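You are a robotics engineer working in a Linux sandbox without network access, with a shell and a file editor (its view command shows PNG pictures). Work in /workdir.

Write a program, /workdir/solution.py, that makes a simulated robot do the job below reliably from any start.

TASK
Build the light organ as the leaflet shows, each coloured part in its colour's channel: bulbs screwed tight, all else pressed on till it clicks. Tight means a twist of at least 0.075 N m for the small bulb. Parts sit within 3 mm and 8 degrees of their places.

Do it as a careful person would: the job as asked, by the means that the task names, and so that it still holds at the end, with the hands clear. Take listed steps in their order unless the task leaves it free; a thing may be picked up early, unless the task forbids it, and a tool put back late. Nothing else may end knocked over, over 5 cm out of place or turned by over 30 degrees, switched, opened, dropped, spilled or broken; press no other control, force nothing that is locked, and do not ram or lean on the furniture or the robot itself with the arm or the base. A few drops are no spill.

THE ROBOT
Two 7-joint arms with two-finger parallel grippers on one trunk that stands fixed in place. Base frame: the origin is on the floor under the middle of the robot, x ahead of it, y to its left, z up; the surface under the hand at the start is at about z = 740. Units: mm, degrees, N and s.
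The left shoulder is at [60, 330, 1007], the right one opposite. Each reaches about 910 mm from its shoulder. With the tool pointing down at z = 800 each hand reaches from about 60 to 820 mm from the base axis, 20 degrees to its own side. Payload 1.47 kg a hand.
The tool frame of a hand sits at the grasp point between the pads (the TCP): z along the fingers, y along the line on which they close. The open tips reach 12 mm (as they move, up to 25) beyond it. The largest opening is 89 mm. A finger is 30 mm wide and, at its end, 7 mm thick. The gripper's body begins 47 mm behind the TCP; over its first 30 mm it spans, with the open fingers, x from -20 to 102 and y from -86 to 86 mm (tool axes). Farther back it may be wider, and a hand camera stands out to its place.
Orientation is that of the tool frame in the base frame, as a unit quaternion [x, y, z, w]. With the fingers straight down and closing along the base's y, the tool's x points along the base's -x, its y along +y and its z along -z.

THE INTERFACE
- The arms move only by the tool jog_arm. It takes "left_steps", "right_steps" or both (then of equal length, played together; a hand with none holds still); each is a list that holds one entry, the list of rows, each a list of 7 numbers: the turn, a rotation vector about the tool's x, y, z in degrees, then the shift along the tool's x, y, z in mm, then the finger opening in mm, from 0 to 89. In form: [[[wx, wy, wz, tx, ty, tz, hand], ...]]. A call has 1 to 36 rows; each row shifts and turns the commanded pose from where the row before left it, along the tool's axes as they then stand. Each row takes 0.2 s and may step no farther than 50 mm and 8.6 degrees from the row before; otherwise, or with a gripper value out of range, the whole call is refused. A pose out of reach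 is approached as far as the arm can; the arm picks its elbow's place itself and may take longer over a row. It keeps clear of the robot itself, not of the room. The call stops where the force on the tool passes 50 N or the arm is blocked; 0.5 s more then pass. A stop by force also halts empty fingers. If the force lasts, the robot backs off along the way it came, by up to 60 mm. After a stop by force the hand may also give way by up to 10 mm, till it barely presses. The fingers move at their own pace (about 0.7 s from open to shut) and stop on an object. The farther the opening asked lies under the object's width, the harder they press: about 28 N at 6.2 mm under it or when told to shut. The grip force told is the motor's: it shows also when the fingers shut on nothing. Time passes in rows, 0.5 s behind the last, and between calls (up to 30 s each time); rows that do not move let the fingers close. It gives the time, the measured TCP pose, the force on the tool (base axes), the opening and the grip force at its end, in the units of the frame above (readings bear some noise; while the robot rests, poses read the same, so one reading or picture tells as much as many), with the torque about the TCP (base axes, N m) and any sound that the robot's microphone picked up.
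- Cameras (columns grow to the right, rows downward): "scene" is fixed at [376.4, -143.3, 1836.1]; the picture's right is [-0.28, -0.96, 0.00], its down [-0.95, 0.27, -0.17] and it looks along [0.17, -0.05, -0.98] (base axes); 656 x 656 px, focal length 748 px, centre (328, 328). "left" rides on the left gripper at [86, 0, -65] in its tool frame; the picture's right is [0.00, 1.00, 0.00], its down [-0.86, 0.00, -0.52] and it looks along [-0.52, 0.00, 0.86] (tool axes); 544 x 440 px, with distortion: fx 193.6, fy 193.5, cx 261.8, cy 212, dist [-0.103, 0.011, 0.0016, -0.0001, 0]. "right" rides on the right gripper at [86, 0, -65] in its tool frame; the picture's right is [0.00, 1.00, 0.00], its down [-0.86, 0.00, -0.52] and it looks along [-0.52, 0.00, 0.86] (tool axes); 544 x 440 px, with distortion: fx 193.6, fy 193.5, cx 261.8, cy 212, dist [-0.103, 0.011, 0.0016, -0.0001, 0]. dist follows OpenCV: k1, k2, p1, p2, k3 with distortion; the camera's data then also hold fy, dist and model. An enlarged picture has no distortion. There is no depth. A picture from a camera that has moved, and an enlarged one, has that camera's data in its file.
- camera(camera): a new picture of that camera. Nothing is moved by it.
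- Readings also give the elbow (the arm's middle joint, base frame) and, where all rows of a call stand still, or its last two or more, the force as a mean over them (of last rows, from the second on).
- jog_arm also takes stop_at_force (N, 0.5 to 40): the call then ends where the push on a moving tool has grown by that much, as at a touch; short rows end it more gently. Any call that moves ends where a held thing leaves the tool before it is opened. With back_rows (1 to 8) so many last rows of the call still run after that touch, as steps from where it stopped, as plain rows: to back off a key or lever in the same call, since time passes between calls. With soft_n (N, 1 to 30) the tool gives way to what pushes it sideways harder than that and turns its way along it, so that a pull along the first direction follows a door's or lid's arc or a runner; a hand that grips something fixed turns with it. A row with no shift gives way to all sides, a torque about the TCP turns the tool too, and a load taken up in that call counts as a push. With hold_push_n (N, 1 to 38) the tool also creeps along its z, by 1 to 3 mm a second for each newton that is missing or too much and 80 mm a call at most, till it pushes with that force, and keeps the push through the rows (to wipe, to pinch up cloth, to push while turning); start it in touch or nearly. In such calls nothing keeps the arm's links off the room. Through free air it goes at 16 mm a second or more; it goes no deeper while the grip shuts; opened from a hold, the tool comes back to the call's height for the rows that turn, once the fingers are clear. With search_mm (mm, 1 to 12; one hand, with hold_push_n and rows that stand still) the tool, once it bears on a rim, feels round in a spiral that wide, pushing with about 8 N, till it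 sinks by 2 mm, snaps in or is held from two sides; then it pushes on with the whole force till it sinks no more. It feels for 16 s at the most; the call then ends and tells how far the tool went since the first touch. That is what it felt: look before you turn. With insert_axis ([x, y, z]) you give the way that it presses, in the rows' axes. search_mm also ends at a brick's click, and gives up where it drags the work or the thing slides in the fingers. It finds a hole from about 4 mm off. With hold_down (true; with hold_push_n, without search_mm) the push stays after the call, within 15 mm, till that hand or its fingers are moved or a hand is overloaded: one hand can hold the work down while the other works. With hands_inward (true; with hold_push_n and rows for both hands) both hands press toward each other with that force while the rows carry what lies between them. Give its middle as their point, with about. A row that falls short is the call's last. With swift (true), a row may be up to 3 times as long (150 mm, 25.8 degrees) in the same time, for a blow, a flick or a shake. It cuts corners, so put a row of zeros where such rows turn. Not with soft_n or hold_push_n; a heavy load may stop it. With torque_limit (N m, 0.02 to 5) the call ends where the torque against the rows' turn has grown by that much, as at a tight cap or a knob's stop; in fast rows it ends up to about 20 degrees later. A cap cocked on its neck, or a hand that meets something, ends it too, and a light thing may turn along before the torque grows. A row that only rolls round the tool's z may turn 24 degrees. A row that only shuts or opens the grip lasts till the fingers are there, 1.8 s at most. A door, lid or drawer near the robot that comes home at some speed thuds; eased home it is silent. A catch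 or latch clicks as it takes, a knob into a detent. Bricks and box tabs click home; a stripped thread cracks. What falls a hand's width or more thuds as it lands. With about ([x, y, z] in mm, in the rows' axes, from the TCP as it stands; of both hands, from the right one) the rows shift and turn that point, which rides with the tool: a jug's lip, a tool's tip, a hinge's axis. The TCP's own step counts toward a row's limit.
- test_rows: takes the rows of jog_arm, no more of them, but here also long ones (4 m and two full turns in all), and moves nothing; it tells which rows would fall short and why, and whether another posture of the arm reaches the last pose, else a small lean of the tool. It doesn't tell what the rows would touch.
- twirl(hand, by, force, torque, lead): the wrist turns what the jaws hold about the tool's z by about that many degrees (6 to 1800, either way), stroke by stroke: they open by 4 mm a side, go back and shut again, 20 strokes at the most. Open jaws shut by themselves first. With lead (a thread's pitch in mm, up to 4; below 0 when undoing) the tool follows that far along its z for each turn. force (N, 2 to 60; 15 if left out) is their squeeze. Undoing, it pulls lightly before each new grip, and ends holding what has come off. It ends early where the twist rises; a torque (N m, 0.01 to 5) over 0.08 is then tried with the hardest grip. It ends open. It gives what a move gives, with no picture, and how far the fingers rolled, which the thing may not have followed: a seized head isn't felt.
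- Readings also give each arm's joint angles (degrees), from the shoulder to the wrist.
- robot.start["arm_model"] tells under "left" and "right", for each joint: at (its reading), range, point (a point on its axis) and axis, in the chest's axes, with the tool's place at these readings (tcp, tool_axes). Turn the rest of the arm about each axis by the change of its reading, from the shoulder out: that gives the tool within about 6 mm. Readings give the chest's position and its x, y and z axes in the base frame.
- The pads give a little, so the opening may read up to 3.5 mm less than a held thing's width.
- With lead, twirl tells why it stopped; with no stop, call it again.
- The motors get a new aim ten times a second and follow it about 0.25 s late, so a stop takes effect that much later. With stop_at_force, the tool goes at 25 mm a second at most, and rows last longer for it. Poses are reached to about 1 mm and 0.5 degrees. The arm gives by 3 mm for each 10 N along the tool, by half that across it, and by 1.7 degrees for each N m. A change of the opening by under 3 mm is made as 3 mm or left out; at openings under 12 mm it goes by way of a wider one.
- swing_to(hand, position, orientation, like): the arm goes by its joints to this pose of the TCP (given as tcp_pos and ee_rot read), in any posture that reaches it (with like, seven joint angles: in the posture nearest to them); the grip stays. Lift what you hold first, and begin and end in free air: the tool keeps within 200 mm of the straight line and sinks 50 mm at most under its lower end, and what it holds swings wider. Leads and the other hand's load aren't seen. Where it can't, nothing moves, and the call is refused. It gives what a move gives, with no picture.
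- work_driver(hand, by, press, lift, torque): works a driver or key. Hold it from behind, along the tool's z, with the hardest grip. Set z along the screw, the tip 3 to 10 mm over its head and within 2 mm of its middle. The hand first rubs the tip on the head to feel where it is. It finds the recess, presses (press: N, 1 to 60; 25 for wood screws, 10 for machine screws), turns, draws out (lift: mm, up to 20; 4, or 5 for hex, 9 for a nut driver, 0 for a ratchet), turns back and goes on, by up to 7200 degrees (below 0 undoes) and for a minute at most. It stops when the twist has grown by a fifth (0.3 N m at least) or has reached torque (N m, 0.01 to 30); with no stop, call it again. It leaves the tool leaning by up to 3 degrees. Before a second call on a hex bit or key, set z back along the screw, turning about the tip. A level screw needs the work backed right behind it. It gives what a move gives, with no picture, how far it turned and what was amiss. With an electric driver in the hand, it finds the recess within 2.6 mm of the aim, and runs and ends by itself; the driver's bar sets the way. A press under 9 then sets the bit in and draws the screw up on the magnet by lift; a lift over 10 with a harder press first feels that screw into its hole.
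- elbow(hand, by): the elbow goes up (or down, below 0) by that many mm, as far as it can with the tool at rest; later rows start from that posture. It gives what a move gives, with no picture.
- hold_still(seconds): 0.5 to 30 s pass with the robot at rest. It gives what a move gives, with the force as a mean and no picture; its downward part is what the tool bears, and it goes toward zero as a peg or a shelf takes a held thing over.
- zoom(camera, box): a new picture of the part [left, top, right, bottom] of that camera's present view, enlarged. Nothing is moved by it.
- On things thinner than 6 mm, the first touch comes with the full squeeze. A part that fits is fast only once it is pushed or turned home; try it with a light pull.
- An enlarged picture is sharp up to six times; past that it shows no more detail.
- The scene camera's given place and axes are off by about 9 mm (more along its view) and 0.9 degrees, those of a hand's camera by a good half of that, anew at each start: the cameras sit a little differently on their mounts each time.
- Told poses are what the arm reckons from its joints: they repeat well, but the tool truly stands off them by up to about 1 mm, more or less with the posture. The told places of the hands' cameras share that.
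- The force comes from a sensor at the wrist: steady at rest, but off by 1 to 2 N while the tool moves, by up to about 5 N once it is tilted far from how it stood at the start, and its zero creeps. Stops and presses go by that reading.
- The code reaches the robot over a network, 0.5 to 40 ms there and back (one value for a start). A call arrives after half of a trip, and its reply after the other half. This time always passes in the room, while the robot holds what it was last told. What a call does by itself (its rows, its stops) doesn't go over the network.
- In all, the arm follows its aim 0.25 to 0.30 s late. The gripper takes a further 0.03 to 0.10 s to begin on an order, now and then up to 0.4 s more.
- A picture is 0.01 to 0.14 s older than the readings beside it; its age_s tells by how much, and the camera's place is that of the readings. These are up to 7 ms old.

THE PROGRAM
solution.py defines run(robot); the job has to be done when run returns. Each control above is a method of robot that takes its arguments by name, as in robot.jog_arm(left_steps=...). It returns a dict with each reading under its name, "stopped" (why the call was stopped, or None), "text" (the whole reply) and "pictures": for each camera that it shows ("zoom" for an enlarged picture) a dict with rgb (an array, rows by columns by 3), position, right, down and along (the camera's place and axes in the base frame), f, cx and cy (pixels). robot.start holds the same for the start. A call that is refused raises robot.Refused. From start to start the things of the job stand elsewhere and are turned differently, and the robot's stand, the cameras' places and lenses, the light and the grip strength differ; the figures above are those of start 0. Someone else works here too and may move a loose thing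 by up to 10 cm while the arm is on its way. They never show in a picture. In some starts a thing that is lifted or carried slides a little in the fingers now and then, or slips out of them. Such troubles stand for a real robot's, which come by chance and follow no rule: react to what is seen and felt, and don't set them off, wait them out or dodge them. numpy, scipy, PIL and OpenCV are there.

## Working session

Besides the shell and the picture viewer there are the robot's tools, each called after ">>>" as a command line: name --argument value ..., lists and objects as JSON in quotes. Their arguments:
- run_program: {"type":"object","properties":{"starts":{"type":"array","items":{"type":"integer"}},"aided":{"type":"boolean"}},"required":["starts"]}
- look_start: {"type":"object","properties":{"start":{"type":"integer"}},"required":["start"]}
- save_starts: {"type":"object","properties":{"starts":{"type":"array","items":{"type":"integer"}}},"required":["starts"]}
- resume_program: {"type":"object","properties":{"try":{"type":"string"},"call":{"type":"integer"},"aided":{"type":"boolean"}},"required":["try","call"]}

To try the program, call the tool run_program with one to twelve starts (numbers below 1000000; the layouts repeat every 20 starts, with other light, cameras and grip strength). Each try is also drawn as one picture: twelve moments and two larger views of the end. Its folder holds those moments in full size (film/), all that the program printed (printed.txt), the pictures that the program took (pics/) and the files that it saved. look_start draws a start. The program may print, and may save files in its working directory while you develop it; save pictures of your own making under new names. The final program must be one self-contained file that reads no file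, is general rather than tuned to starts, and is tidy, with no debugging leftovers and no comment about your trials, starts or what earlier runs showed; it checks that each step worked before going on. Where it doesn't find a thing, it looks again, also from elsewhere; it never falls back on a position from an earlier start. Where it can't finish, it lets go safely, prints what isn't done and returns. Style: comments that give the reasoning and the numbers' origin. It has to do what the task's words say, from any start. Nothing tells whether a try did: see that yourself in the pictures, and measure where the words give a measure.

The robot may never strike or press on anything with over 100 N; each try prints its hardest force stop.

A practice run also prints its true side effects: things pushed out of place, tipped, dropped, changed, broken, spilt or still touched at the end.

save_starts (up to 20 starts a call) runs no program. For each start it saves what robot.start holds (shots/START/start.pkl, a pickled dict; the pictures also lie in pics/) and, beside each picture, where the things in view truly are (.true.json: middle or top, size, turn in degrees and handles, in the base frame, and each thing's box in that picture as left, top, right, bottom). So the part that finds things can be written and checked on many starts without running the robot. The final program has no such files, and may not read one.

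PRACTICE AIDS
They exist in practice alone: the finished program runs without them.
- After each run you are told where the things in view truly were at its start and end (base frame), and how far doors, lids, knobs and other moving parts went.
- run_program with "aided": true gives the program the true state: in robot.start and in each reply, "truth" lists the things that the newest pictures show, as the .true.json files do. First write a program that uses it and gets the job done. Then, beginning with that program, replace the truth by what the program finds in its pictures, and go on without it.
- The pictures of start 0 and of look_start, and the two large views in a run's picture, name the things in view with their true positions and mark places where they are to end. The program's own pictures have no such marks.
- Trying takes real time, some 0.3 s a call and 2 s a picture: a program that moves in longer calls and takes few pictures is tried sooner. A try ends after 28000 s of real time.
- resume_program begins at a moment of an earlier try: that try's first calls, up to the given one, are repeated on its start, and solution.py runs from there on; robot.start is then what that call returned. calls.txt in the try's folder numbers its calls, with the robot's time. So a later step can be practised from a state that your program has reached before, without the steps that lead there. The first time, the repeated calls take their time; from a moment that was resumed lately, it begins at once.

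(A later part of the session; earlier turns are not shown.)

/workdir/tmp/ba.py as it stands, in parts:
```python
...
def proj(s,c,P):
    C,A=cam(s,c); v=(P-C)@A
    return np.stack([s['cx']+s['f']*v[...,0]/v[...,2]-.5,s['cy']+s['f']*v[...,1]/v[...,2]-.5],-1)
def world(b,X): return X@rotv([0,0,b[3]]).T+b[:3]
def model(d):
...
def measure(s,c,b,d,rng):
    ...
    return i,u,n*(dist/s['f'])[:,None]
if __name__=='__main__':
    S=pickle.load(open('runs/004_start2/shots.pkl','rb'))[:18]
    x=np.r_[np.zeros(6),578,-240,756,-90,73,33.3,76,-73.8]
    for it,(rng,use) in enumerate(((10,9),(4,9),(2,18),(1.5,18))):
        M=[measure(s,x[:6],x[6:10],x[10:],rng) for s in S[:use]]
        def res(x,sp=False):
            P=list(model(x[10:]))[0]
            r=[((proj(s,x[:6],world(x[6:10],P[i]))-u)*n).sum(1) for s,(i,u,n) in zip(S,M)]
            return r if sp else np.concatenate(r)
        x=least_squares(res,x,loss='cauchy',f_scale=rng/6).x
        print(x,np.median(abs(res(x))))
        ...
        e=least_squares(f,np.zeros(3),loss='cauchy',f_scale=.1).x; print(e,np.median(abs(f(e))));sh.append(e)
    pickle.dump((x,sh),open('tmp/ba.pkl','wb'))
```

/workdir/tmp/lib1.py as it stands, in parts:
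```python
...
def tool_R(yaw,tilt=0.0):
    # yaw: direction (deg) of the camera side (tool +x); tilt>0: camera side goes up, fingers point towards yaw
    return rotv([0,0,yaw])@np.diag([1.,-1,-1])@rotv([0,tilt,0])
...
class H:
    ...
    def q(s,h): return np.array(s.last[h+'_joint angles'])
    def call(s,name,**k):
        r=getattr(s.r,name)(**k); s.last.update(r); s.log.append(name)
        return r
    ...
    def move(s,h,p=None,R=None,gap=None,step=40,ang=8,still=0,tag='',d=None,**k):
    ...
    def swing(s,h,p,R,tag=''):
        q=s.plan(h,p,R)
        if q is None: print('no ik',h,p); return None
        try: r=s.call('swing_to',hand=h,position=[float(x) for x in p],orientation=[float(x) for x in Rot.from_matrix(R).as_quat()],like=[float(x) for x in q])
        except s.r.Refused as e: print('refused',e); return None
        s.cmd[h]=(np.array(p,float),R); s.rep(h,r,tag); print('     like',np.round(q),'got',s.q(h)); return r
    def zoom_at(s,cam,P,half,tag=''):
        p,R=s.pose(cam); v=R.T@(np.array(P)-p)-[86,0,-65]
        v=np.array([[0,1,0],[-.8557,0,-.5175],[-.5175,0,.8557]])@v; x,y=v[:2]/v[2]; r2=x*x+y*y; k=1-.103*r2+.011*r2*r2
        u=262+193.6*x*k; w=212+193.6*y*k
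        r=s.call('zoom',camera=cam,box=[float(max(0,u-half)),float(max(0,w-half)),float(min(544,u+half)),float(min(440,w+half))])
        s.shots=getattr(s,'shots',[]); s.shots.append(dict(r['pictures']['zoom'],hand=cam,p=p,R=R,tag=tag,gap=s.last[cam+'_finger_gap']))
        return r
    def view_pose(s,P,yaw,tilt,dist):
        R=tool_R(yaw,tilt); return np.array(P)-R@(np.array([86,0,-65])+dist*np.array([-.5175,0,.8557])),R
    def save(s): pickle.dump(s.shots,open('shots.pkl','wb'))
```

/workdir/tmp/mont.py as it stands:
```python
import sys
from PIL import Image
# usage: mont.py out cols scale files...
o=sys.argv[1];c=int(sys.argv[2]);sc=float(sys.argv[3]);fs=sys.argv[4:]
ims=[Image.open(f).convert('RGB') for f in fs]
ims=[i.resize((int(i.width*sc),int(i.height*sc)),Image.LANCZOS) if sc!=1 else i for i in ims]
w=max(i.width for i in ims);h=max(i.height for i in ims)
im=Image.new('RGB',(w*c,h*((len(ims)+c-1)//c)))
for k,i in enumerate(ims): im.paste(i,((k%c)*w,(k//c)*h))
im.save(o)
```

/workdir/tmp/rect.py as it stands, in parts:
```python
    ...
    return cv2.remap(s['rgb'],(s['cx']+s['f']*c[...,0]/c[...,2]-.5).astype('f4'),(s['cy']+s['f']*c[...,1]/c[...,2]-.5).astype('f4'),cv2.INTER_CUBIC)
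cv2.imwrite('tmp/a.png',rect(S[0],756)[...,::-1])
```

```bash
cd /workdir; python3 - <<'E'
import re
s=open('tmp/ba.py').read()
s=s.replace("x=least_squares(res,x,loss='cauchy',f_scale=rng/6).x","x=least_squares(lambda x:np.r_[res(x),(x[10]-73)*(30 if it<3 else 0.01),(x[12]+x[13]-2.55)*30],x,loss='cauchy',f_scale=rng/6).x")
s=s.replace("(1.5,18))","(1.5,18),(1.2,18))")
open('tmp/ba.py','w').write(s)
E
python3 tmp/ba.py
```

```text
[  -2.6    -0.8    -4.96   -0.24    0.34   -0.83  575.79 -240.93  762.23  -89.54   73.     33.3    76.24  -73.69] 0.23053472310356904
[  -2.62   -0.62   -5.17   -0.21    0.34   -0.75  575.79 -240.91  762.36  -89.61   73.     33.3    76.25  -73.7 ] 0.201774391423422
[  -1.87   -0.71   -1.17   -0.21    0.18   -0.51  575.85 -240.86  761.86  -89.87   71.97   32.83   75.18  -72.63] 0.2156241280834934
[  -1.82   -0.69   -0.96   -0.21    0.16   -0.5   575.85 -240.84  761.89  -89.88   71.9    32.8    75.09  -72.54] 0.20457466970435742
[  -1.75   -0.72   -0.42   -0.22    0.15   -0.51  575.83 -240.82  761.91  -89.87   71.74   32.72   74.92  -72.37] 0.19261715917024666
[(265, 0.67), (278, 0.15), (267, 0.3), (273, 0.16), (277, 0.05), (273, 0.29), (270, 0.15), (279, 0.19), (240, 0.2), (66, 0.02), (150, 0.25), (71, 0.18), (75, 0.1), (76, 0.22), (132, 0.21), (94, 0.18), (102, 0.04), (99, 0.22)]
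[ 0.45 -0.7   0.06] 0.1222264432366876
[-0.55  0.05 -0.33] 0.05005684561619052
[-0.13 -0.21  0.29] 0.05124149190129829
[-0.12  0.17  0.09] 0.03400232184531164
[-0.01 -0.05  0.08] 0.029788648404154242
[-0.24 -0.36  0.47] 0.03976986170697358
[ 0.1  -0.13  0.49] 0.051413200326731634
[ 0.35 -0.08  0.49] 0.04219526875709681
[ 0.24  0.19 -0.28] 0.049246554256424435
[ 0.13 -0.01 -0.01] 0.010567856065368007
[ 1.02 -0.13 -1.04] 0.030027807815290693
[ 0.26 -0.42 -0.33] 0.07611724908259618
[-0.45  0.24 -0.22] 0.02663407477717923
[ 0.13 -0.3   0.  ] 0.011847220788137932
[ 0.45 -0.29 -0.45] 0.03176549666405125
[ 0.19 -0.45 -0.57] 0.053238554679690075
[ 0.36 -0.02  0.06] 0.014428934756932259
[ 0.1  -0.25 -0.6 ] 0.022893797716580205
```

```bash
cd /workdir; cat > tmp/sweep.py <<'E'
import sys; sys.path.insert(0,'tmp')
from ba import *
S=pickle.load(open('runs/004_start2/shots.pkl','rb'))[:18]
x,sh=pickle.load(open('tmp/ba.pkl','rb')); d=x[10:]*72/x[10]; print(d)
P=list(model(d))[0]; C=[]
for s,e in zip(S,sh):
    b=x[6:10]+np.r_[e,0]; c=x[:6].copy()
    for it in range(2):
        i,u,n=measure(s,c,b,d,1.5)
        f=lambda k:np.r_[((proj(s,k,world(b,P[i]))-u)*n).sum(1),(k-x[:6])*[.02,.02,.02,.3,.3,.3]]
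        c=least_squares(f,c,loss='cauchy',f_scale=.05).x
    C.append((c,b))
pickle.dump((C,d),open('tmp/views.pkl','wb'))
def rect(k,box,z,res=.1):
    u,v=np.meshgrid(np.arange(box[0],box[1],res),np.arange(box[3],box[2],-res))
    uv=proj(S[k],C[k][0],world(C[k][1],np.stack([u,v,0*u+z],-1))).astype('f4')
    return cv2.remap(S[k]['rgb'],uv[...,0],uv[...,1],cv2.INTER_CUBIC)
def edge(im):
    g=cv2.GaussianBlur(np.log(im.astype('f4').mean(2)+10),(0,0),1.5); gx,gy=cv2.Sobel(g,-1,1,0),cv2.Sobel(g,-1,0,1)
    return np.sqrt(np.hypot(gx,gy))
if __name__=='__main__':
  for name,box,views,zs in (('relay',(-30,0,-70,-45),(9,10,11,12,13),np.arange(1,12,.25)),('fader',(12,28,-72,-38),(9,10,11,12,13),np.arange(1,12,.25)),('lever',(15,25,-58,-52),(9,10,11,12,13),np.arange(10,28,.25)),('clip',(-24,24,-34,-14),(9,10,11,12,13),np.arange(1,22,.25)),('slot',(-30,30,-2,14),(1,2,3,14,15,16,17),np.arange(4,22,.25)),('socket',(-15,15,35,65),(1,2,3,6,14,15,16,17),np.arange(10,26,.25)),('collar',(-25,25,25,40),(1,2,3,6,14,15,16,17),np.arange(1,12,.25))):
    sc=[]
    for z in zs:
        E=[edge(rect(k,box,z,.2)) for k in views]; E=[(e-e.mean())/e.std() for e in E]; sc.append((np.mean(E,0)**2).mean())
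    sc=np.array(sc); pk=[(zs[i],round(float(sc[i]),2)) for i in range(1,len(zs)-1) if sc[i]>sc[i-1] and sc[i]>sc[i+1]]
    print(name,[(float(a),b) for a,b in pk])
E
python3 tmp/sweep.py
```

```text
[ 72.    32.84  75.19 -72.63]
relay [(3.5, 0.27), (5.75, 0.62), (7.0, 0.32), (8.25, 0.29), (10.25, 0.22), (11.25, 0.21)]
fader [(1.25, 0.31), (4.0, 0.26), (5.25, 0.26), (6.0, 0.24), (8.0, 0.56), (9.5, 0.21), (10.5, 0.27), (11.25, 0.29)]
lever [(10.25, 0.34), (11.25, 0.37), (12.75, 0.32), (14.0, 0.35), (15.0, 0.32), (16.0, 0.33), (17.25, 0.32), (18.75, 0.49), (20.5, 0.32), (21.0, 0.32), (22.5, 0.27), (23.5, 0.3), (25.0, 0.2), (26.25, 0.21)]
clip [(2.75, 0.22), (6.0, 0.32), (9.0, 0.21), (10.5, 0.22), (13.0, 0.36), (13.75, 0.4), (17.75, 0.27), (20.0, 0.2), (20.75, 0.21)]
slot [(5.75, 0.23), (8.75, 0.25), (10.0, 0.28), (12.75, 0.76), (15.25, 0.29), (16.5, 0.27), (18.75, 0.21), (19.5, 0.2)]
socket [(11.0, 0.14), (13.75, 0.14), (19.75, 0.54), (23.25, 0.13)]
collar [(4.5, 0.54), (11.0, 0.18)]
```

```bash
cd /workdir; cat > tmp/sweep2.py <<'E'
import sys; sys.path.insert(0,'tmp')
from sweep import *
def panel(k,box,z,res=.1):
    im=rect(k,box,z,res); im=(255*(im/255.)**.6).astype('u1').copy()
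    for u in range(int(np.ceil(box[0]/5))*5,int(box[1]),5):
        X=int((u-box[0])/res); cv2.line(im,(X,0),(X,14),(255,0,255),1); cv2.putText(im,str(u),(X+2,12),0,.4,(0,255,0))
        for v in range(int(np.ceil(box[2]/5))*5,int(box[3]),5): cv2.drawMarker(im,(X,int((box[3]-v)/res)),(255,0,255),0,5)
    for v in range(int(np.ceil(box[2]/5))*5,int(box[3]),5): cv2.putText(im,str(v),(0,int((box[3]-v)/res)),0,.4,(0,255,0))
    return im
out=np.zeros((1000,1500,3),'u1')
def put(im,x,y): out[y:y+im.shape[0],x:x+im.shape[1]]=im
put(panel(9,(-34,0,-72,-42),5.8),0,0)
put(panel(9,(5,33,-72,-38),8),350,0)
put(panel(9,(10,30,-64,-46),18.8),640,0)
put(panel(9,(-26,26,-36,-14),13.7),850,0)
put(panel(14,(-32,32,-4,16),12.8),0,350)
put(panel(14,(-26,26,22,74),19.8),650,350)
put(panel(14,(-26,26,28,70),4.6),0,560)
cv2.imwrite('tmp/a.png',out[...,::-1])
E
python3 tmp/sweep2.py
```

```text
[ 72.    32.84  75.19 -72.63]
```

View /workdir/tmp/a.png

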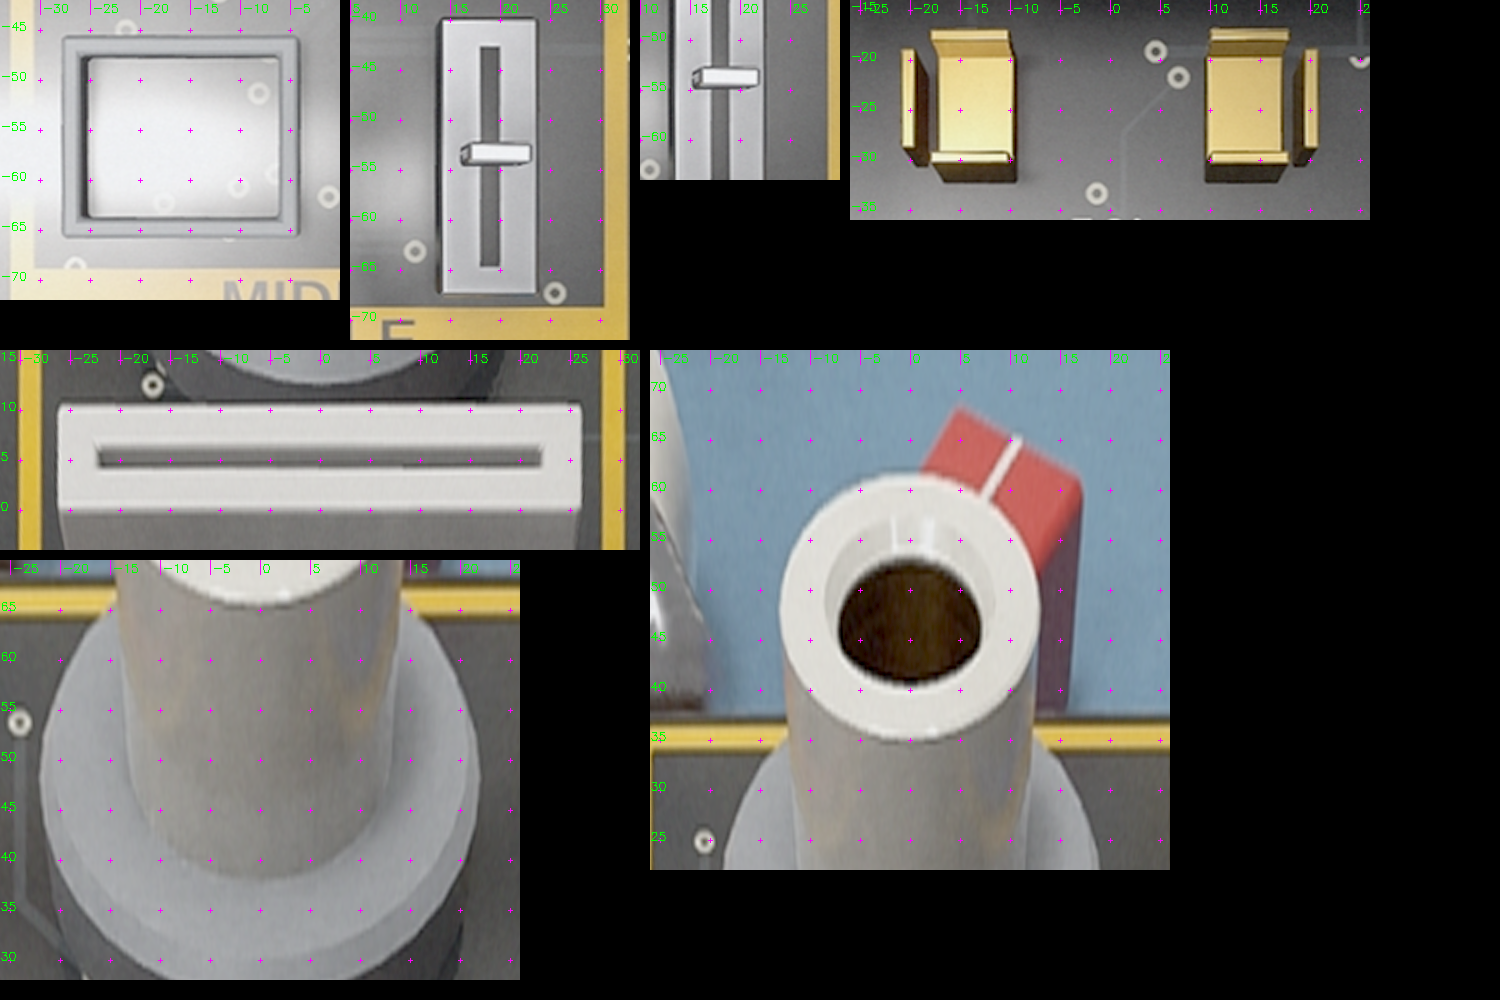

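```bash
cd /workdir; sed -i "s/print('     like',np.round(q),'got',s.q(h)); return r/return r/" tmp/lib1.py; cat tmp/lib1.py - > solution.py <<'E'
def run(robot):
    h=H(robot)
    h.swing('left',[350,300,1000],tool_R(180))
    for name,P,half in (('fuse',[432,-156,745],45),('relay',[387,-117,748],45),('card',[352,-353,745],45),('dome',[492,-540,765],55),('bulb',[696,-201,753],45),('cap',[700,-251,747],45)):
        for yaw,tilt in ((0 if P[0]<600 else 90,31),(90,-10),(-90,-10)):
            p,R=h.view_pose(P,yaw,tilt,190)
            if h.swing('right',p+[0,0,50],R):
                h.move('right',p); h.zoom_at('right',P,half,name); h.move('right',d=[0,0,50])
    h.save()
    s=np.sqrt(.5); C=np.array([380,0,860.]); a=np.array([0,s,-s]); lz=np.array([0,-s,-s])
    RL=np.column_stack([a,np.cross(lz,a),lz]); RR=np.column_stack([[1,0,0],np.cross(a,[1,0,0]),a])
    h.swing('right',C-a*150,RR); h.swing('left',C-18*lz+16*a+[0,0,50],RL); h.move('left',C-18*lz+16*a,gap=19,still=2)
    print(h.q('left'),h.q('right'))
    h.move('right',C-a*80,gap=30,still=2); h.call('camera',camera='right'); h.call('camera',camera='left')
    h.move('right',C-a*26,step=5,stop_at_force=5); h.call('camera',camera='right'); h.call('camera',camera='scene')
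    h.move('right',gap=70,still=3); h.move('left',gap=50,still=3)
    h.move('right',C-a*80)
    print(h.q('left'),h.q('right'))
E
python3 - <<'E'
import json,numpy as np
out=[]
for s in range(20):
    for t in json.load(open(f'/workdir/shots/{s}/pics/000_scene.true.json'))['things']:
        c=np.array(t['centre'][:2]); d=min(np.linalg.norm(c-[60,330]),np.linalg.norm(c-[60,-330]))
        if d>700: out.append((round(d),s,t['name'],t['centre'][:2],t['yaw']))
print(len(out)); 
for o in sorted(out)[::-1][:22]: print(o)
E
```

```text
68
(829, 3, 'red fader cap', [870.0, -506.0], 43.0)
(828, 4, 'lamp relay', [835.0, 39.0], 144.0)
(804, 14, 'small bulb', [798.0, -10.0], -162.0)
(798, 13, 'red lamp dome', [819.0, -576.0], -124.0)
(788, 13, 'cartridge fuse', [776.0, 0.0], 167.0)
(773, 9, 'yellow lamp dome', [812.0, -508.0], 75.0)
(772, 17, 'lamp relay', [777.0, -45.0], -114.0)
(772, 10, 'small bulb', [771.0, 30.0], 85.0)
(768, 8, 'small bulb', [775.0, 51.0], -20.0)
(766, 16, 'lamp relay', [775.0, 54.0], 97.0)
(764, 18, 'yellow filter card', [757.0, -643.0], 44.0)
(762, 7, 'small bulb', [772.0, -58.0], -48.0)
(762, 7, 'small bulb', [750.0, 6.0], -38.0)
(760, 19, 'blue filter card', [781.0, -570.0], -11.0)
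(760, 0, 'lamp relay', [768.0, 53.0], 80.0)
(759, 16, 'red lamp dome', [783.0, -561.0], 19.0)
(758, 5, 'cartridge fuse', [773.0, -73.0], 158.0)
(757, 2, 'lamp relay', [773.0, 77.0], 90.0)
(756, 7, 'cartridge fuse', [775.0, 84.0], -162.0)
(753, 1, 'yellow lamp dome', [758.0, -613.0], 152.0)
(749, 6, 'red fader cap', [787.0, -511.0], 44.0)
(743, 0, 'small bulb', [741.0, -34.0], -108.0)
```

>>> run_program --starts '[2]'

```text
start 2: the program ran to its end; ended at 109 s after 81 calls; force stops 0; side effects: none; picture: runs/005_start2/film.png
truly, at the start (base frame, mm): light organ base middle [578.0, -240.0, 761.0], turned -90.0 degrees; red filter card middle [759.0, -412.0, 745.0], turned 55.0 degrees; cartridge fuse middle [432.0, -156.0, 745.0], turned 101.0 degrees; lamp relay middle [773.0, 77.0, 748.0], turned 90.0 degrees; red fader cap middle [700.0, -251.0, 747.0], turned 149.0 degrees; small bulb middle [354.0, 95.0, 753.0], turned -96.0 degrees; red lamp dome middle [492.0, -540.0, 765.0], turned -72.0 degrees; yellow filter card middle [721.0, -515.0, 745.0], turned -155.0 degrees; cartridge fuse middle [725.0, -323.0, 745.0], turned -107.0 degrees; lamp relay middle [769.0, -205.0, 748.0], turned -141.0 degrees; yellow fader cap middle [770.0, -323.0, 747.0], turned -40.0 degrees; small bulb middle [696.0, -201.0, 753.0], turned -158.0 degrees; yellow lamp dome middle [621.0, -544.0, 765.0], turned -70.0 degrees; blue filter card middle [352.0, -353.0, 745.0], turned 179.0 degrees; cartridge fuse middle [603.0, -107.0, 745.0], turned 8.0 degrees; lamp relay middle [387.0, -117.0, 748.0], turned 24.0 degrees
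truly, at the end (base frame, mm): light organ base middle [578.0, -240.0, 761.0], turned -90.0 degrees; red filter card middle [759.0, -412.0, 745.0], turned 55.0 degrees; cartridge fuse middle [432.0, -156.0, 745.0], turned 101.0 degrees; lamp relay middle [773.0, 77.0, 748.0], turned 90.0 degrees; red fader cap middle [700.0, -251.0, 747.0], turned 149.0 degrees; small bulb middle [354.0, 95.0, 753.0], turned -96.0 degrees; red lamp dome middle [492.0, -540.0, 765.0], turned -72.0 degrees; yellow filter card middle [721.0, -515.0, 745.0], turned -155.0 degrees; cartridge fuse middle [725.0, -323.0, 745.0], turned -107.0 degrees; lamp relay middle [769.0, -205.0, 748.0], turned -141.0 degrees; yellow fader cap middle [770.0, -323.0, 747.0], turned -40.0 degrees; small bulb middle [696.0, -201.0, 753.0], turned -158.0 degrees; yellow lamp dome middle [621.0, -544.0, 765.0], turned -70.0 degrees; blue filter card middle [352.0, -353.0, 745.0], turned 179.0 degrees; cartridge fuse middle [603.0, -107.0, 745.0], turned 8.0 degrees; lamp relay middle [387.0, -117.0, 748.0], turned 24.0 degrees
1]  
54  r [ 696.  -229.8  897.3] e [0.  0.3 0.3] [-0.2  0.  -0.1] g 88.8 0.2 F [0.0, -0.2, 0.4] [0.02, 0.01, -0.01]  
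55  r [ 696.4 -229.9  847. ] e [0.4 0.2 0. ] [-0.3  0.  -0.2] g 88.8 0.1 F [-0.2, 0.0, 0.5] [-0.02, -0.02, -0.01]  
57  r [ 695.8 -230.   896.8] e [-0.2  0.1 -0.2] [-0.3  0.  -0.2] g 88.8 0.0 F [-0.3, -0.1, -0.1] [0.01, -0.03, -0.02]  
58  r [ 700.6 -290.5  886.6] e [ 0.6  0.2 -0.4] [0.1 0.1 0. ] g 88.8 0.0 F [-0.4, 0.0, 0.5] [-0.05, -0.06, -0.03]  
59  r [ 699.7 -290.8  836.5] e [-0.3 -0.1 -0.5] [0.1 0.1 0.1] g 88.8 0.0 F [-0.3, 0.2, 1.0] [-0.12, -0.04, -0.03]  
61  r [ 700.1 -291.1  886.9] e [ 0.1 -0.4 -0.1] [-0.   0.   0.2] g 88.8 0.1 F [-0.1, -0.1, 0.2] [0.0, -0.02, 0.0]  
62  r [ 700.1 -222.6  890.5] e [ 0.1 -0.7 -0.5] [-0.1 -0.1  0.1] g 88.8 0.1 F [-0.1, 0.1, -0.4] [-0.03, -0.02, -0.01]  
63  r [ 700.1 -221.8  841.5] e [0.1 0.1 0.5] [-0.2 -0.1  0.1] g 88.8 0.0 F [-0.1, 0.1, 0.2] [0.01, -0.02, -0.01]  
65  r [ 700.  -221.7  890.3] e [ 0.   0.2 -0.7] [-0.1 -0.1  0.1] g 88.8 0.1 F [-0.1, -0.1, -0.6] [0.0, 0.0, -0.02]  
66  r [ 700.  -280.4  890.6] e [ 0.  -0.3 -0.4] [-0.1 -0.1  0.1] g 88.8 0.1 F [-0.2, 0.2, 0.2] [-0.03, -0.01, -0.01]  
67  r [ 700.2 -279.3  841.3] e [0.2 0.8 0.3] [-0.1 -0.1  0. ] g 88.8 0.1 F [0.1, -0.1, 0.4] [0.01, 0.02, 0.0]  
69  r [ 699.7 -280.6  891.2] e [-0.3 -0.5  0.2] [-0.1 -0.1  0.1] g 88.8 0.0 F [-0.1, -0.1, 0.2] [0.0, 0.0, -0.01]  
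70  r [ 379.6 -106.2  965.8] e [-0.4 -0.1 -0.3] [ 0.2 -0.  -0.1] g 88.8 0.1 F [-0.2, 0.1, 1.0] [-0.12, -0.01, -0.02]  
71  l [380.4  23.9 911.4] e [ 0.4 -0.1 -0. ] [-0.1  0.2 -0.1] g 88.8 0.0 F [-0.5, -0.1, 0.2] [0.04, -0.05, 0.05]  
72  l [379.3  23.9 861.2] e [-0.7 -0.1 -0.2] [ 0.  -0.1  0. ] g 18.8 0.0 F [-0.2, -0.1, 0.0] [0.01, -0.03, 0.02]  
[ 26.   -1.7   6.3 146.3  80.4  37.5  53.9] [ 18.8 -22.9  -3.4 149.1  54.8  54.6 -18.4]
73  r [379.3 -56.6 916.8] e [-0.7 -0.   0.2] [ 0.1 -0.   0.3] g 29.7 0.0 F [-0.7, 0.1, 0.8] [-0.11, -0.06, -0.07]  
76  r [380.1 -18.4 878.4] e [ 0.1 -0.   0. ] [ 0.  -0.   0.3] g 29.7 0.1 F [-0.3, 0.2, 1.1] [-0.14, -0.02, -0.03]  
79  r [380.1 -18.4 878.5] e [ 0.1 -0.   0.1] [0.  0.1 0.2] g 69.6 0.1 F [-0.6, 0.3, 0.7] [-0.12, -0.05, -0.06]  
80  l [379.4  23.9 861.3] e [-0.6 -0.1 -0.1] [ 0.  -0.1  0. ] g 50.2 0.0 F [-0.3, -0.2, 0.1] [0.03, -0.03, 0.03]  
81  r [380.2 -57.  916.8] e [ 0.2 -0.4  0.2] [0.1 0.1 0.3] g 69.6 0.1 F [-0.6, 0.3, 0.8] [-0.13, -0.05, -0.06]  
[ 26.   -1.7   6.3 146.2  80.4  37.5  53.9] [ 24.3 -13.4   1.4 148.9  67.1  44.1 -24.7]
```

```bash
cd /workdir; cat > tmp/prof.py <<'E'
import sys; sys.path.insert(0,'tmp')
from ba import *
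S=pickle.load(open('runs/005_start2/shots.pkl','rb')); x,_=pickle.load(open('tmp/ba.pkl','rb')); c=x[:6].copy(); c[2]=-1
print([s['tag'] for s in S])
def panel(s,ctr,yaw,z,hx,hy,res=.1):
    u,v=np.meshgrid(np.arange(-hx,hx,res),np.arange(hy,-hy,-res))
    uv=proj(s,c,world(np.r_[ctr,z,yaw],np.stack([u,v,0*u],-1))).astype('f4')
    im=cv2.remap(s['rgb'],uv[...,0],uv[...,1],cv2.INTER_CUBIC).copy()
    for a in range(-hx//5*5,hx,5):
        X=int((a+hx)/res); cv2.putText(im,str(a),(X+2,12),0,.4,(0,255,0))
        for b in range(-hy//5*5,hy,5): cv2.drawMarker(im,(X,int((hy-b)/res)),(255,0,255),0,5)
    for b in range(-hy//5*5,hy,5): cv2.putText(im,str(b),(0,int((hy-b)/res)),0,.4,(0,255,0))
    return im
out=np.zeros((1100,1500,3),'u1')
def put(im,x,y): out[y:y+im.shape[0],x:x+im.shape[1]]=im
g=lambda n:[s for s in S if s['tag']==n]
put(panel(g('fuse')[0],[430.5,-156.5],101,745,25,10),0,0)
put(panel(g('bulb')[0],[694.5,-201.5],-158+90,753,32,18),0,210)
put(panel(g('dome')[0],[490.5,-540.5],-72+90,765,40,30),700,0)
put(panel(g('card')[0],[350.5,-353.5],179+90,748,28,26),0,575)
put(panel(g('cap')[0],[698.5,-251.5],149,755,14,14),570,610)
put(panel(g('relay')[0],[385.5,-117.5],24,755.5,14,14),860,610)
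cv2.imwrite('tmp/a.png',out[...,::-1])
cv2.imwrite('tmp/b.png',np.vstack([np.hstack([g(n)[k]['rgb'] for n in ('card','dome','bulb')]) for k in (1,2)])[...,::-1])
E
python3 tmp/prof.py; ls runs/005_start2/pics/*.png | tail -5
```

```text
['fuse', 'fuse', 'fuse', 'relay', 'relay', 'relay', 'card', 'card', 'dome', 'dome', 'dome', 'bulb', 'bulb', 'bulb', 'cap', 'cap', 'cap']
runs/005_start2/pics/082_zoom.png
runs/005_start2/pics/090_right.png
runs/005_start2/pics/091_left.png
runs/005_start2/pics/094_right.png
runs/005_start2/pics/095_scene.pngTraceback (most recent call last):
  File "/workdir/tmp/prof.py", line 24, in <module>
    cv2.imwrite('tmp/b.png',np.vstack([np.hstack([g(n)[k]['rgb'] for n in ('card','dome','bulb')]) for k in (1,2)])[...,::-1])
                                                  ~~~~^^^
IndexError: list index out of range
```

View /workdir/tmp/a.png

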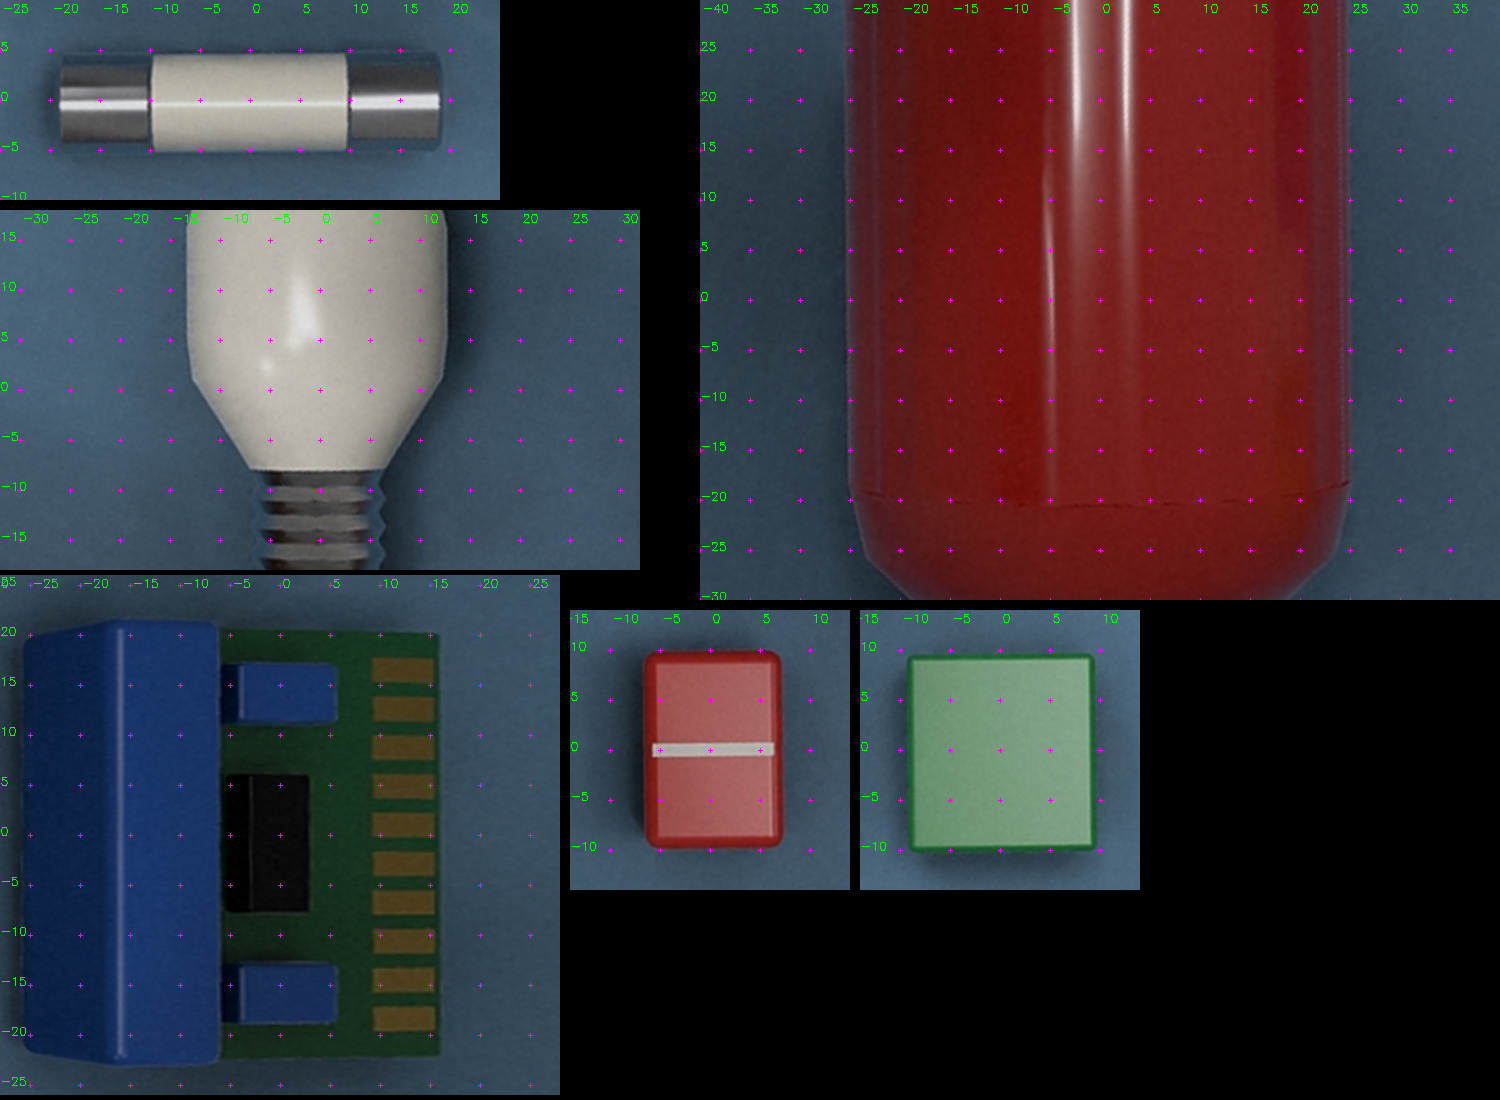

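View /workdir/tmp/b.png

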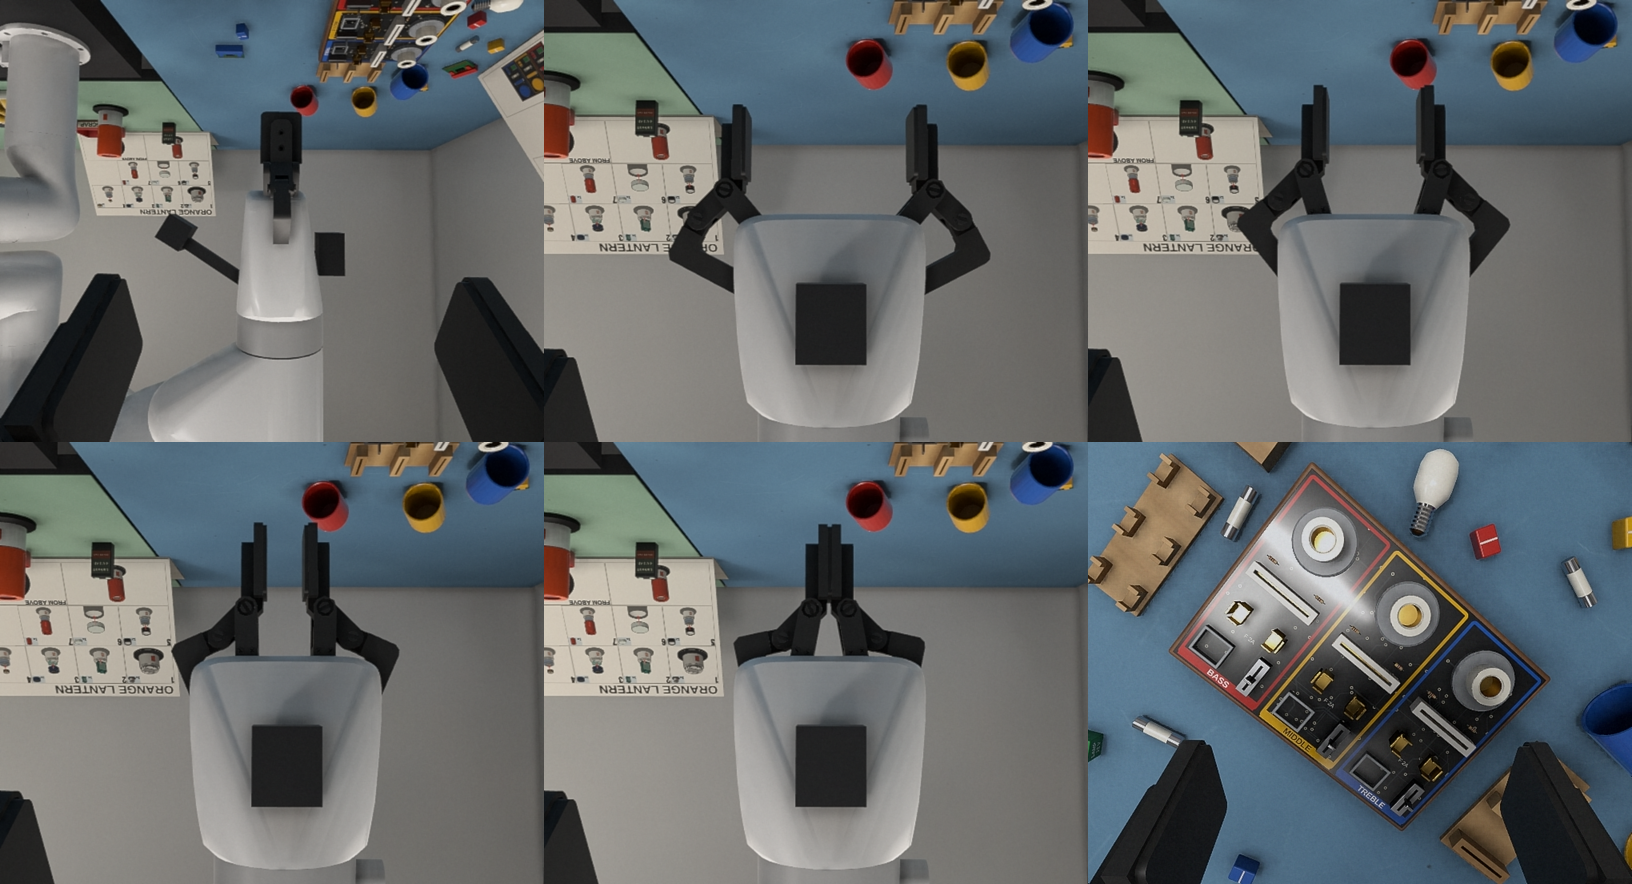

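```bash
cd /workdir; python3 - <<'E'
s=open('tmp/prof.py').read().split("out=np.zeros")[0]
s+='''
out=np.zeros((1040,1500,3),'u1')
def put(im,x,y): out[y:y+im.shape[0],x:x+im.shape[1]]=im
g=lambda n:[s for s in S if s['tag']==n]
put(panel(g('bulb')[0],[694.5,-201.5],-158,753,32,18),0,0)
put(panel(g('dome')[0],[490.5,-540.5],-72,765,40,29),700,0)
put(g('card')[1]['rgb'],0,590);put(g('dome')[1]['rgb'][:,30:510],545,590);put(cv2.imread('runs/005_start2/pics/090_right.png')[:,40:500,::-1],1030,590)
cv2.imwrite('tmp/a.png',out[...,::-1])
'''
exec(s)
E
```

```text
['fuse', 'fuse', 'fuse', 'relay', 'relay', 'relay', 'card', 'card', 'dome', 'dome', 'dome', 'bulb', 'bulb', 'bulb', 'cap', 'cap', 'cap']
```

View /workdir/tmp/a.png

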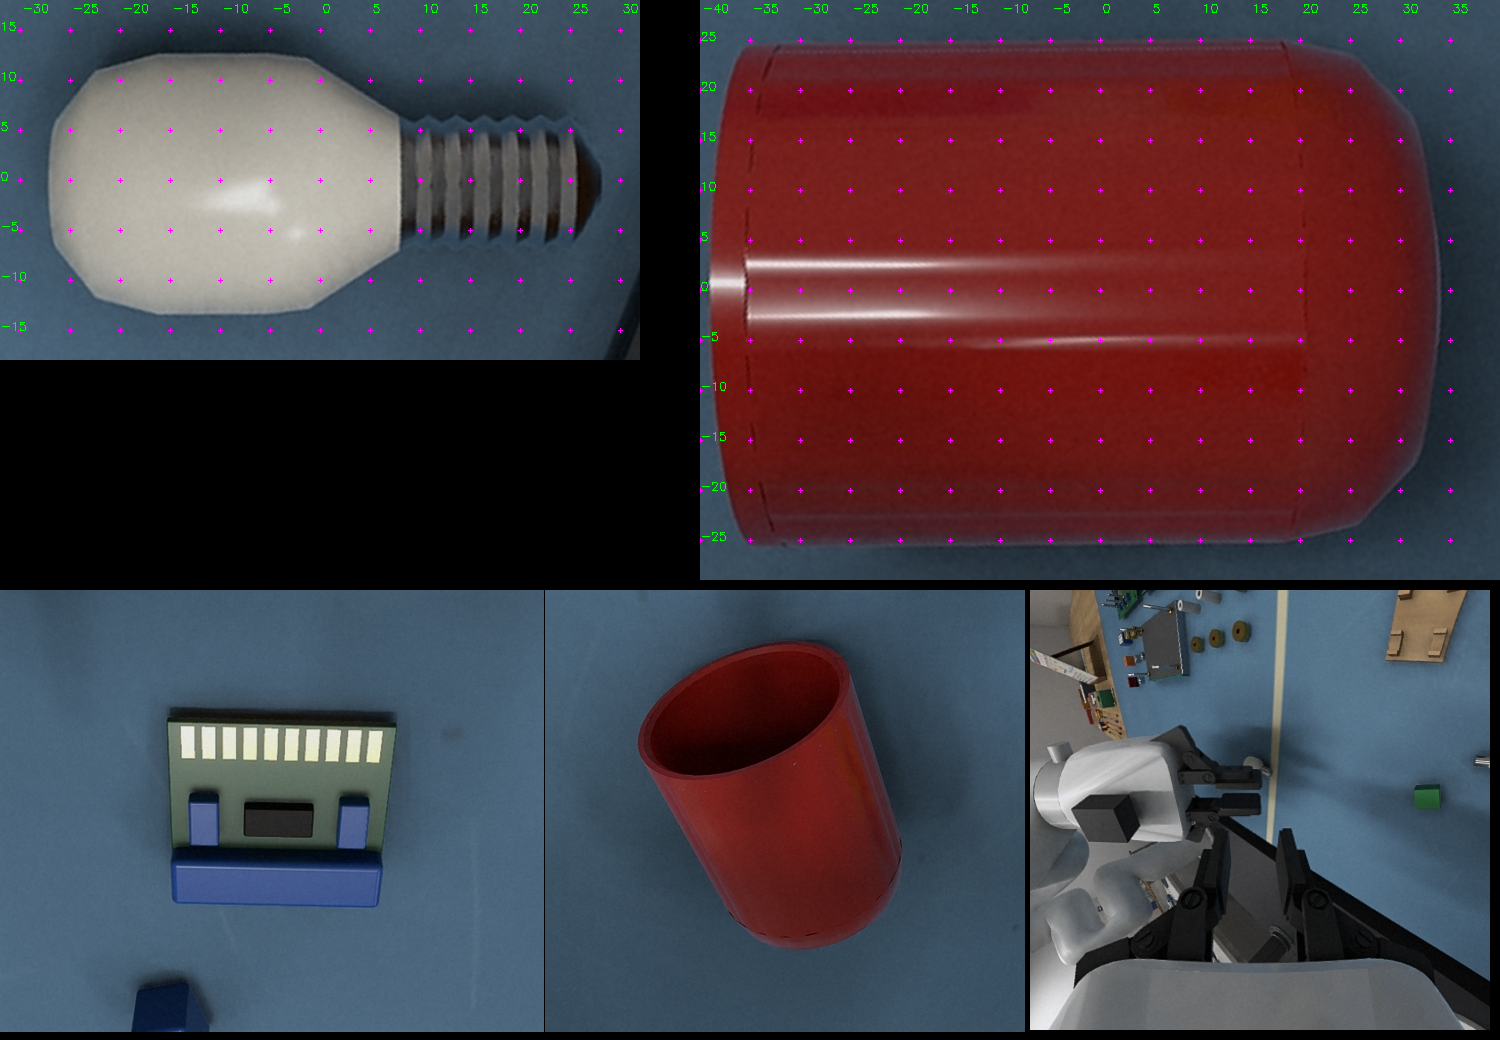

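```bash
cd /workdir; cat > tmp/col.py <<'E'
import json,pickle,numpy as np,cv2
np.set_printoptions(precision=2,suppress=True,linewidth=200)
for s in range(20):
    d=pickle.load(open(f'shots/{s}/start.pkl','rb')); row=[]
    for c in ('scene','left','right'):
        im=d['pictures'][c]['rgb']; h=cv2.cvtColor(im,cv2.COLOR_RGB2HSV_FULL)
        m=(abs(h[...,0]*360./256-205)<20)&(h[...,1]>50)&(h[...,2]>50)
        px=im[m].astype(float); t=np.median(px,0); l=np.log(px/px[:,1:2])
        row.append('%s a%.2f(%.2f) b%.2f(%.2f)'%(t.astype(int),np.median(l[:,0]),l[:,0].std(),np.median(l[:,2]),l[:,2].std()))
    p=d['pictures']['left']; print(s,' | '.join(row),p['rgb'].shape[:2],p['f'],p['cx'],p['cy'],(p['position']-d['left_tcp_pos']).round(0))
E
python3 tmp/col.py; python3 tmp/mont.py tmp/a.png 4 0.6 shots/1{2,3,4,5,6,7,8,9}/pics/000_scene.png
```

```text
0 [ 81 107 122] a-0.28(nan) b0.13(0.05) | [ 93 122 142] a-0.27(0.04) b0.15(0.04) | [ 87 119 141] a-0.31(0.04) b0.17(0.04) (440, 544) 193.6 261.8 212.0 [-86.   0.  65.]
1 [ 80 105 125] a-0.27(nan) b0.18(0.05) | [ 90 126 156] a-0.34(0.06) b0.22(0.04) | [ 67  91 109] a-0.31(0.04) b0.18(0.04) (440, 544) 193.6 261.8 212.0 [-87.   0.  65.]
2 [ 74  95 109] a-0.26(nan) b0.14(0.05) | [ 81 107 127] a-0.29(0.05) b0.16(0.04) | [ 65  89 109] a-0.32(0.04) b0.19(0.04) (440, 544) 193.6 261.8 212.0 [-86.   0.  65.]
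3 [ 79 104 121] a-0.27(0.04) b0.15(0.05) | [ 78 110 133] a-0.34(0.07) b0.19(0.06) | [ 74  98 115] a-0.28(0.05) b0.15(0.05) (440, 544) 193.6 261.8 212.0 [-86.   0.  65.]
4 [ 73  97 113] a-0.28(0.04) b0.15(0.05) | [ 89 122 146] a-0.31(0.05) b0.18(0.05) | [ 77 102 116] a-0.28(0.03) b0.13(0.03) (440, 544) 193.6 261.8 212.0 [-86.   0.  65.]
5 [ 73 100 121] a-0.32(0.05) b0.19(0.04) | [ 90 124 149] a-0.32(nan) b0.18(0.04) | [ 85 115 138] a-0.31(0.03) b0.17(0.03) (440, 544) 193.6 261.8 212.0 [-86.  -0.  65.]
6 [ 76 104 130] a-0.32(nan) b0.21(0.05) | [ 81 108 130] a-0.29(0.04) b0.18(0.04) | [ 85 112 134] a-0.28(0.03) b0.18(0.03) (440, 544) 193.6 261.8 212.0 [-86.   0.  64.]
7 [ 81 109 132] a-0.30(0.03) b0.20(0.03) | [ 80 111 138] a-0.34(nan) b0.22(0.05) | [ 84 110 129] a-0.27(0.04) b0.16(0.04) (440, 544) 193.6 261.8 212.0 [-87.   1.  65.]
8 [ 76  98 114] a-0.26(nan) b0.15(0.05) | [100 130 152] a-0.26(0.04) b0.15(0.03) | [ 78 109 132] a-0.34(nan) b0.19(0.04) (440, 544) 193.6 261.8 212.0 [-86.  -1.  65.]
9 [ 73  99 117] a-0.30(0.03) b0.17(0.03) | [ 94 124 149] a-0.28(0.04) b0.18(0.04) | [ 93 124 152] a-0.30(0.04) b0.20(0.05) (440, 544) 193.6 261.8 212.0 [-86.  -0.  65.]
10 [ 66  94 119] a-0.35(nan) b0.24(0.05) | [ 80 112 140] a-0.34(nan) b0.22(0.05) | [ 78 106 133] a-0.31(0.05) b0.21(0.05) (440, 544) 193.6 261.8 212.0 [-85.  -0.  64.]
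11 [ 86 109 130] a-0.24(0.05) b0.18(0.05) | [ 82 115 146] a-0.36(0.06) b0.24(0.05) | [ 75 107 135] a-0.37(0.06) b0.23(0.05) (440, 544) 193.6 261.8 212.0 [-86.  -1.  64.]
12 [ 74 100 119] a-0.31(0.04) b0.17(0.04) | [ 75 104 127] a-0.33(0.04) b0.20(0.04) | [ 70 100 124] a-0.36(nan) b0.22(0.05) (440, 544) 193.6 261.8 212.0 [-87.  -0.  65.]
13 [ 67  91 110] a-0.32(0.04) b0.19(0.04) | [ 88 116 137] a-0.28(0.04) b0.16(0.04) | [ 69  94 117] a-0.31(0.05) b0.21(0.04) (440, 544) 193.6 261.8 212.0 [-87.   0.  65.]
14 [ 64  85 100] a-0.29(0.04) b0.16(0.04) | [ 91 124 147] a-0.31(0.04) b0.17(0.04) | [ 80 108 128] a-0.30(nan) b0.16(0.05) (440, 544) 193.6 261.8 212.0 [-87.  -0.  65.]
15 [ 78 105 128] a-0.30(0.05) b0.19(0.05) | [ 79 110 136] a-0.34(0.05) b0.21(0.04) | [ 73  98 126] a-0.30(nan) b0.25(0.04) (440, 544) 193.6 261.8 212.0 [-86.   1.  65.]
16 [ 71  96 116] a-0.31(0.05) b0.18(0.05) | [ 73 102 125] a-0.34(0.05) b0.20(0.04) | [ 76 104 127] a-0.31(0.03) b0.20(0.03) (440, 544) 193.6 261.8 212.0 [-86.  -1.  65.]
17 [ 90 116 138] a-0.26(nan) b0.16(0.05) | [ 96 132 146] a-0.31(0.03) b0.10(0.02) | [ 89 119 140] a-0.30(0.04) b0.15(0.04) (440, 544) 193.6 261.8 212.0 [-86.   0.  65.]
18 [ 76 104 123] a-0.32(0.04) b0.17(0.04) | [ 87 115 136] a-0.28(nan) b0.17(0.04) | [ 83 112 132] a-0.30(0.04) b0.16(0.05) (440, 544) 193.6 261.8 212.0 [-86.  -0.  65.]
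19 [ 75  98 115] a-0.28(0.04) b0.16(0.05) | [ 88 111 130] a-0.23(0.04) b0.16(0.04) | [ 86 116 140] a-0.31(0.04) b0.18(0.03) (440, 544) 193.6 261.8 212.0 [-87.   0.  65.]/workdir/tmp/col.py:8: RuntimeWarning: divide by zero encountered in log
  px=im[m].astype(float); t=np.median(px,0); l=np.log(px/px[:,1:2])
numpy/_core/_methods.py:190: RuntimeWarning: invalid value encountered in subtract
  x = asanyarray(arr - arrmean)
```

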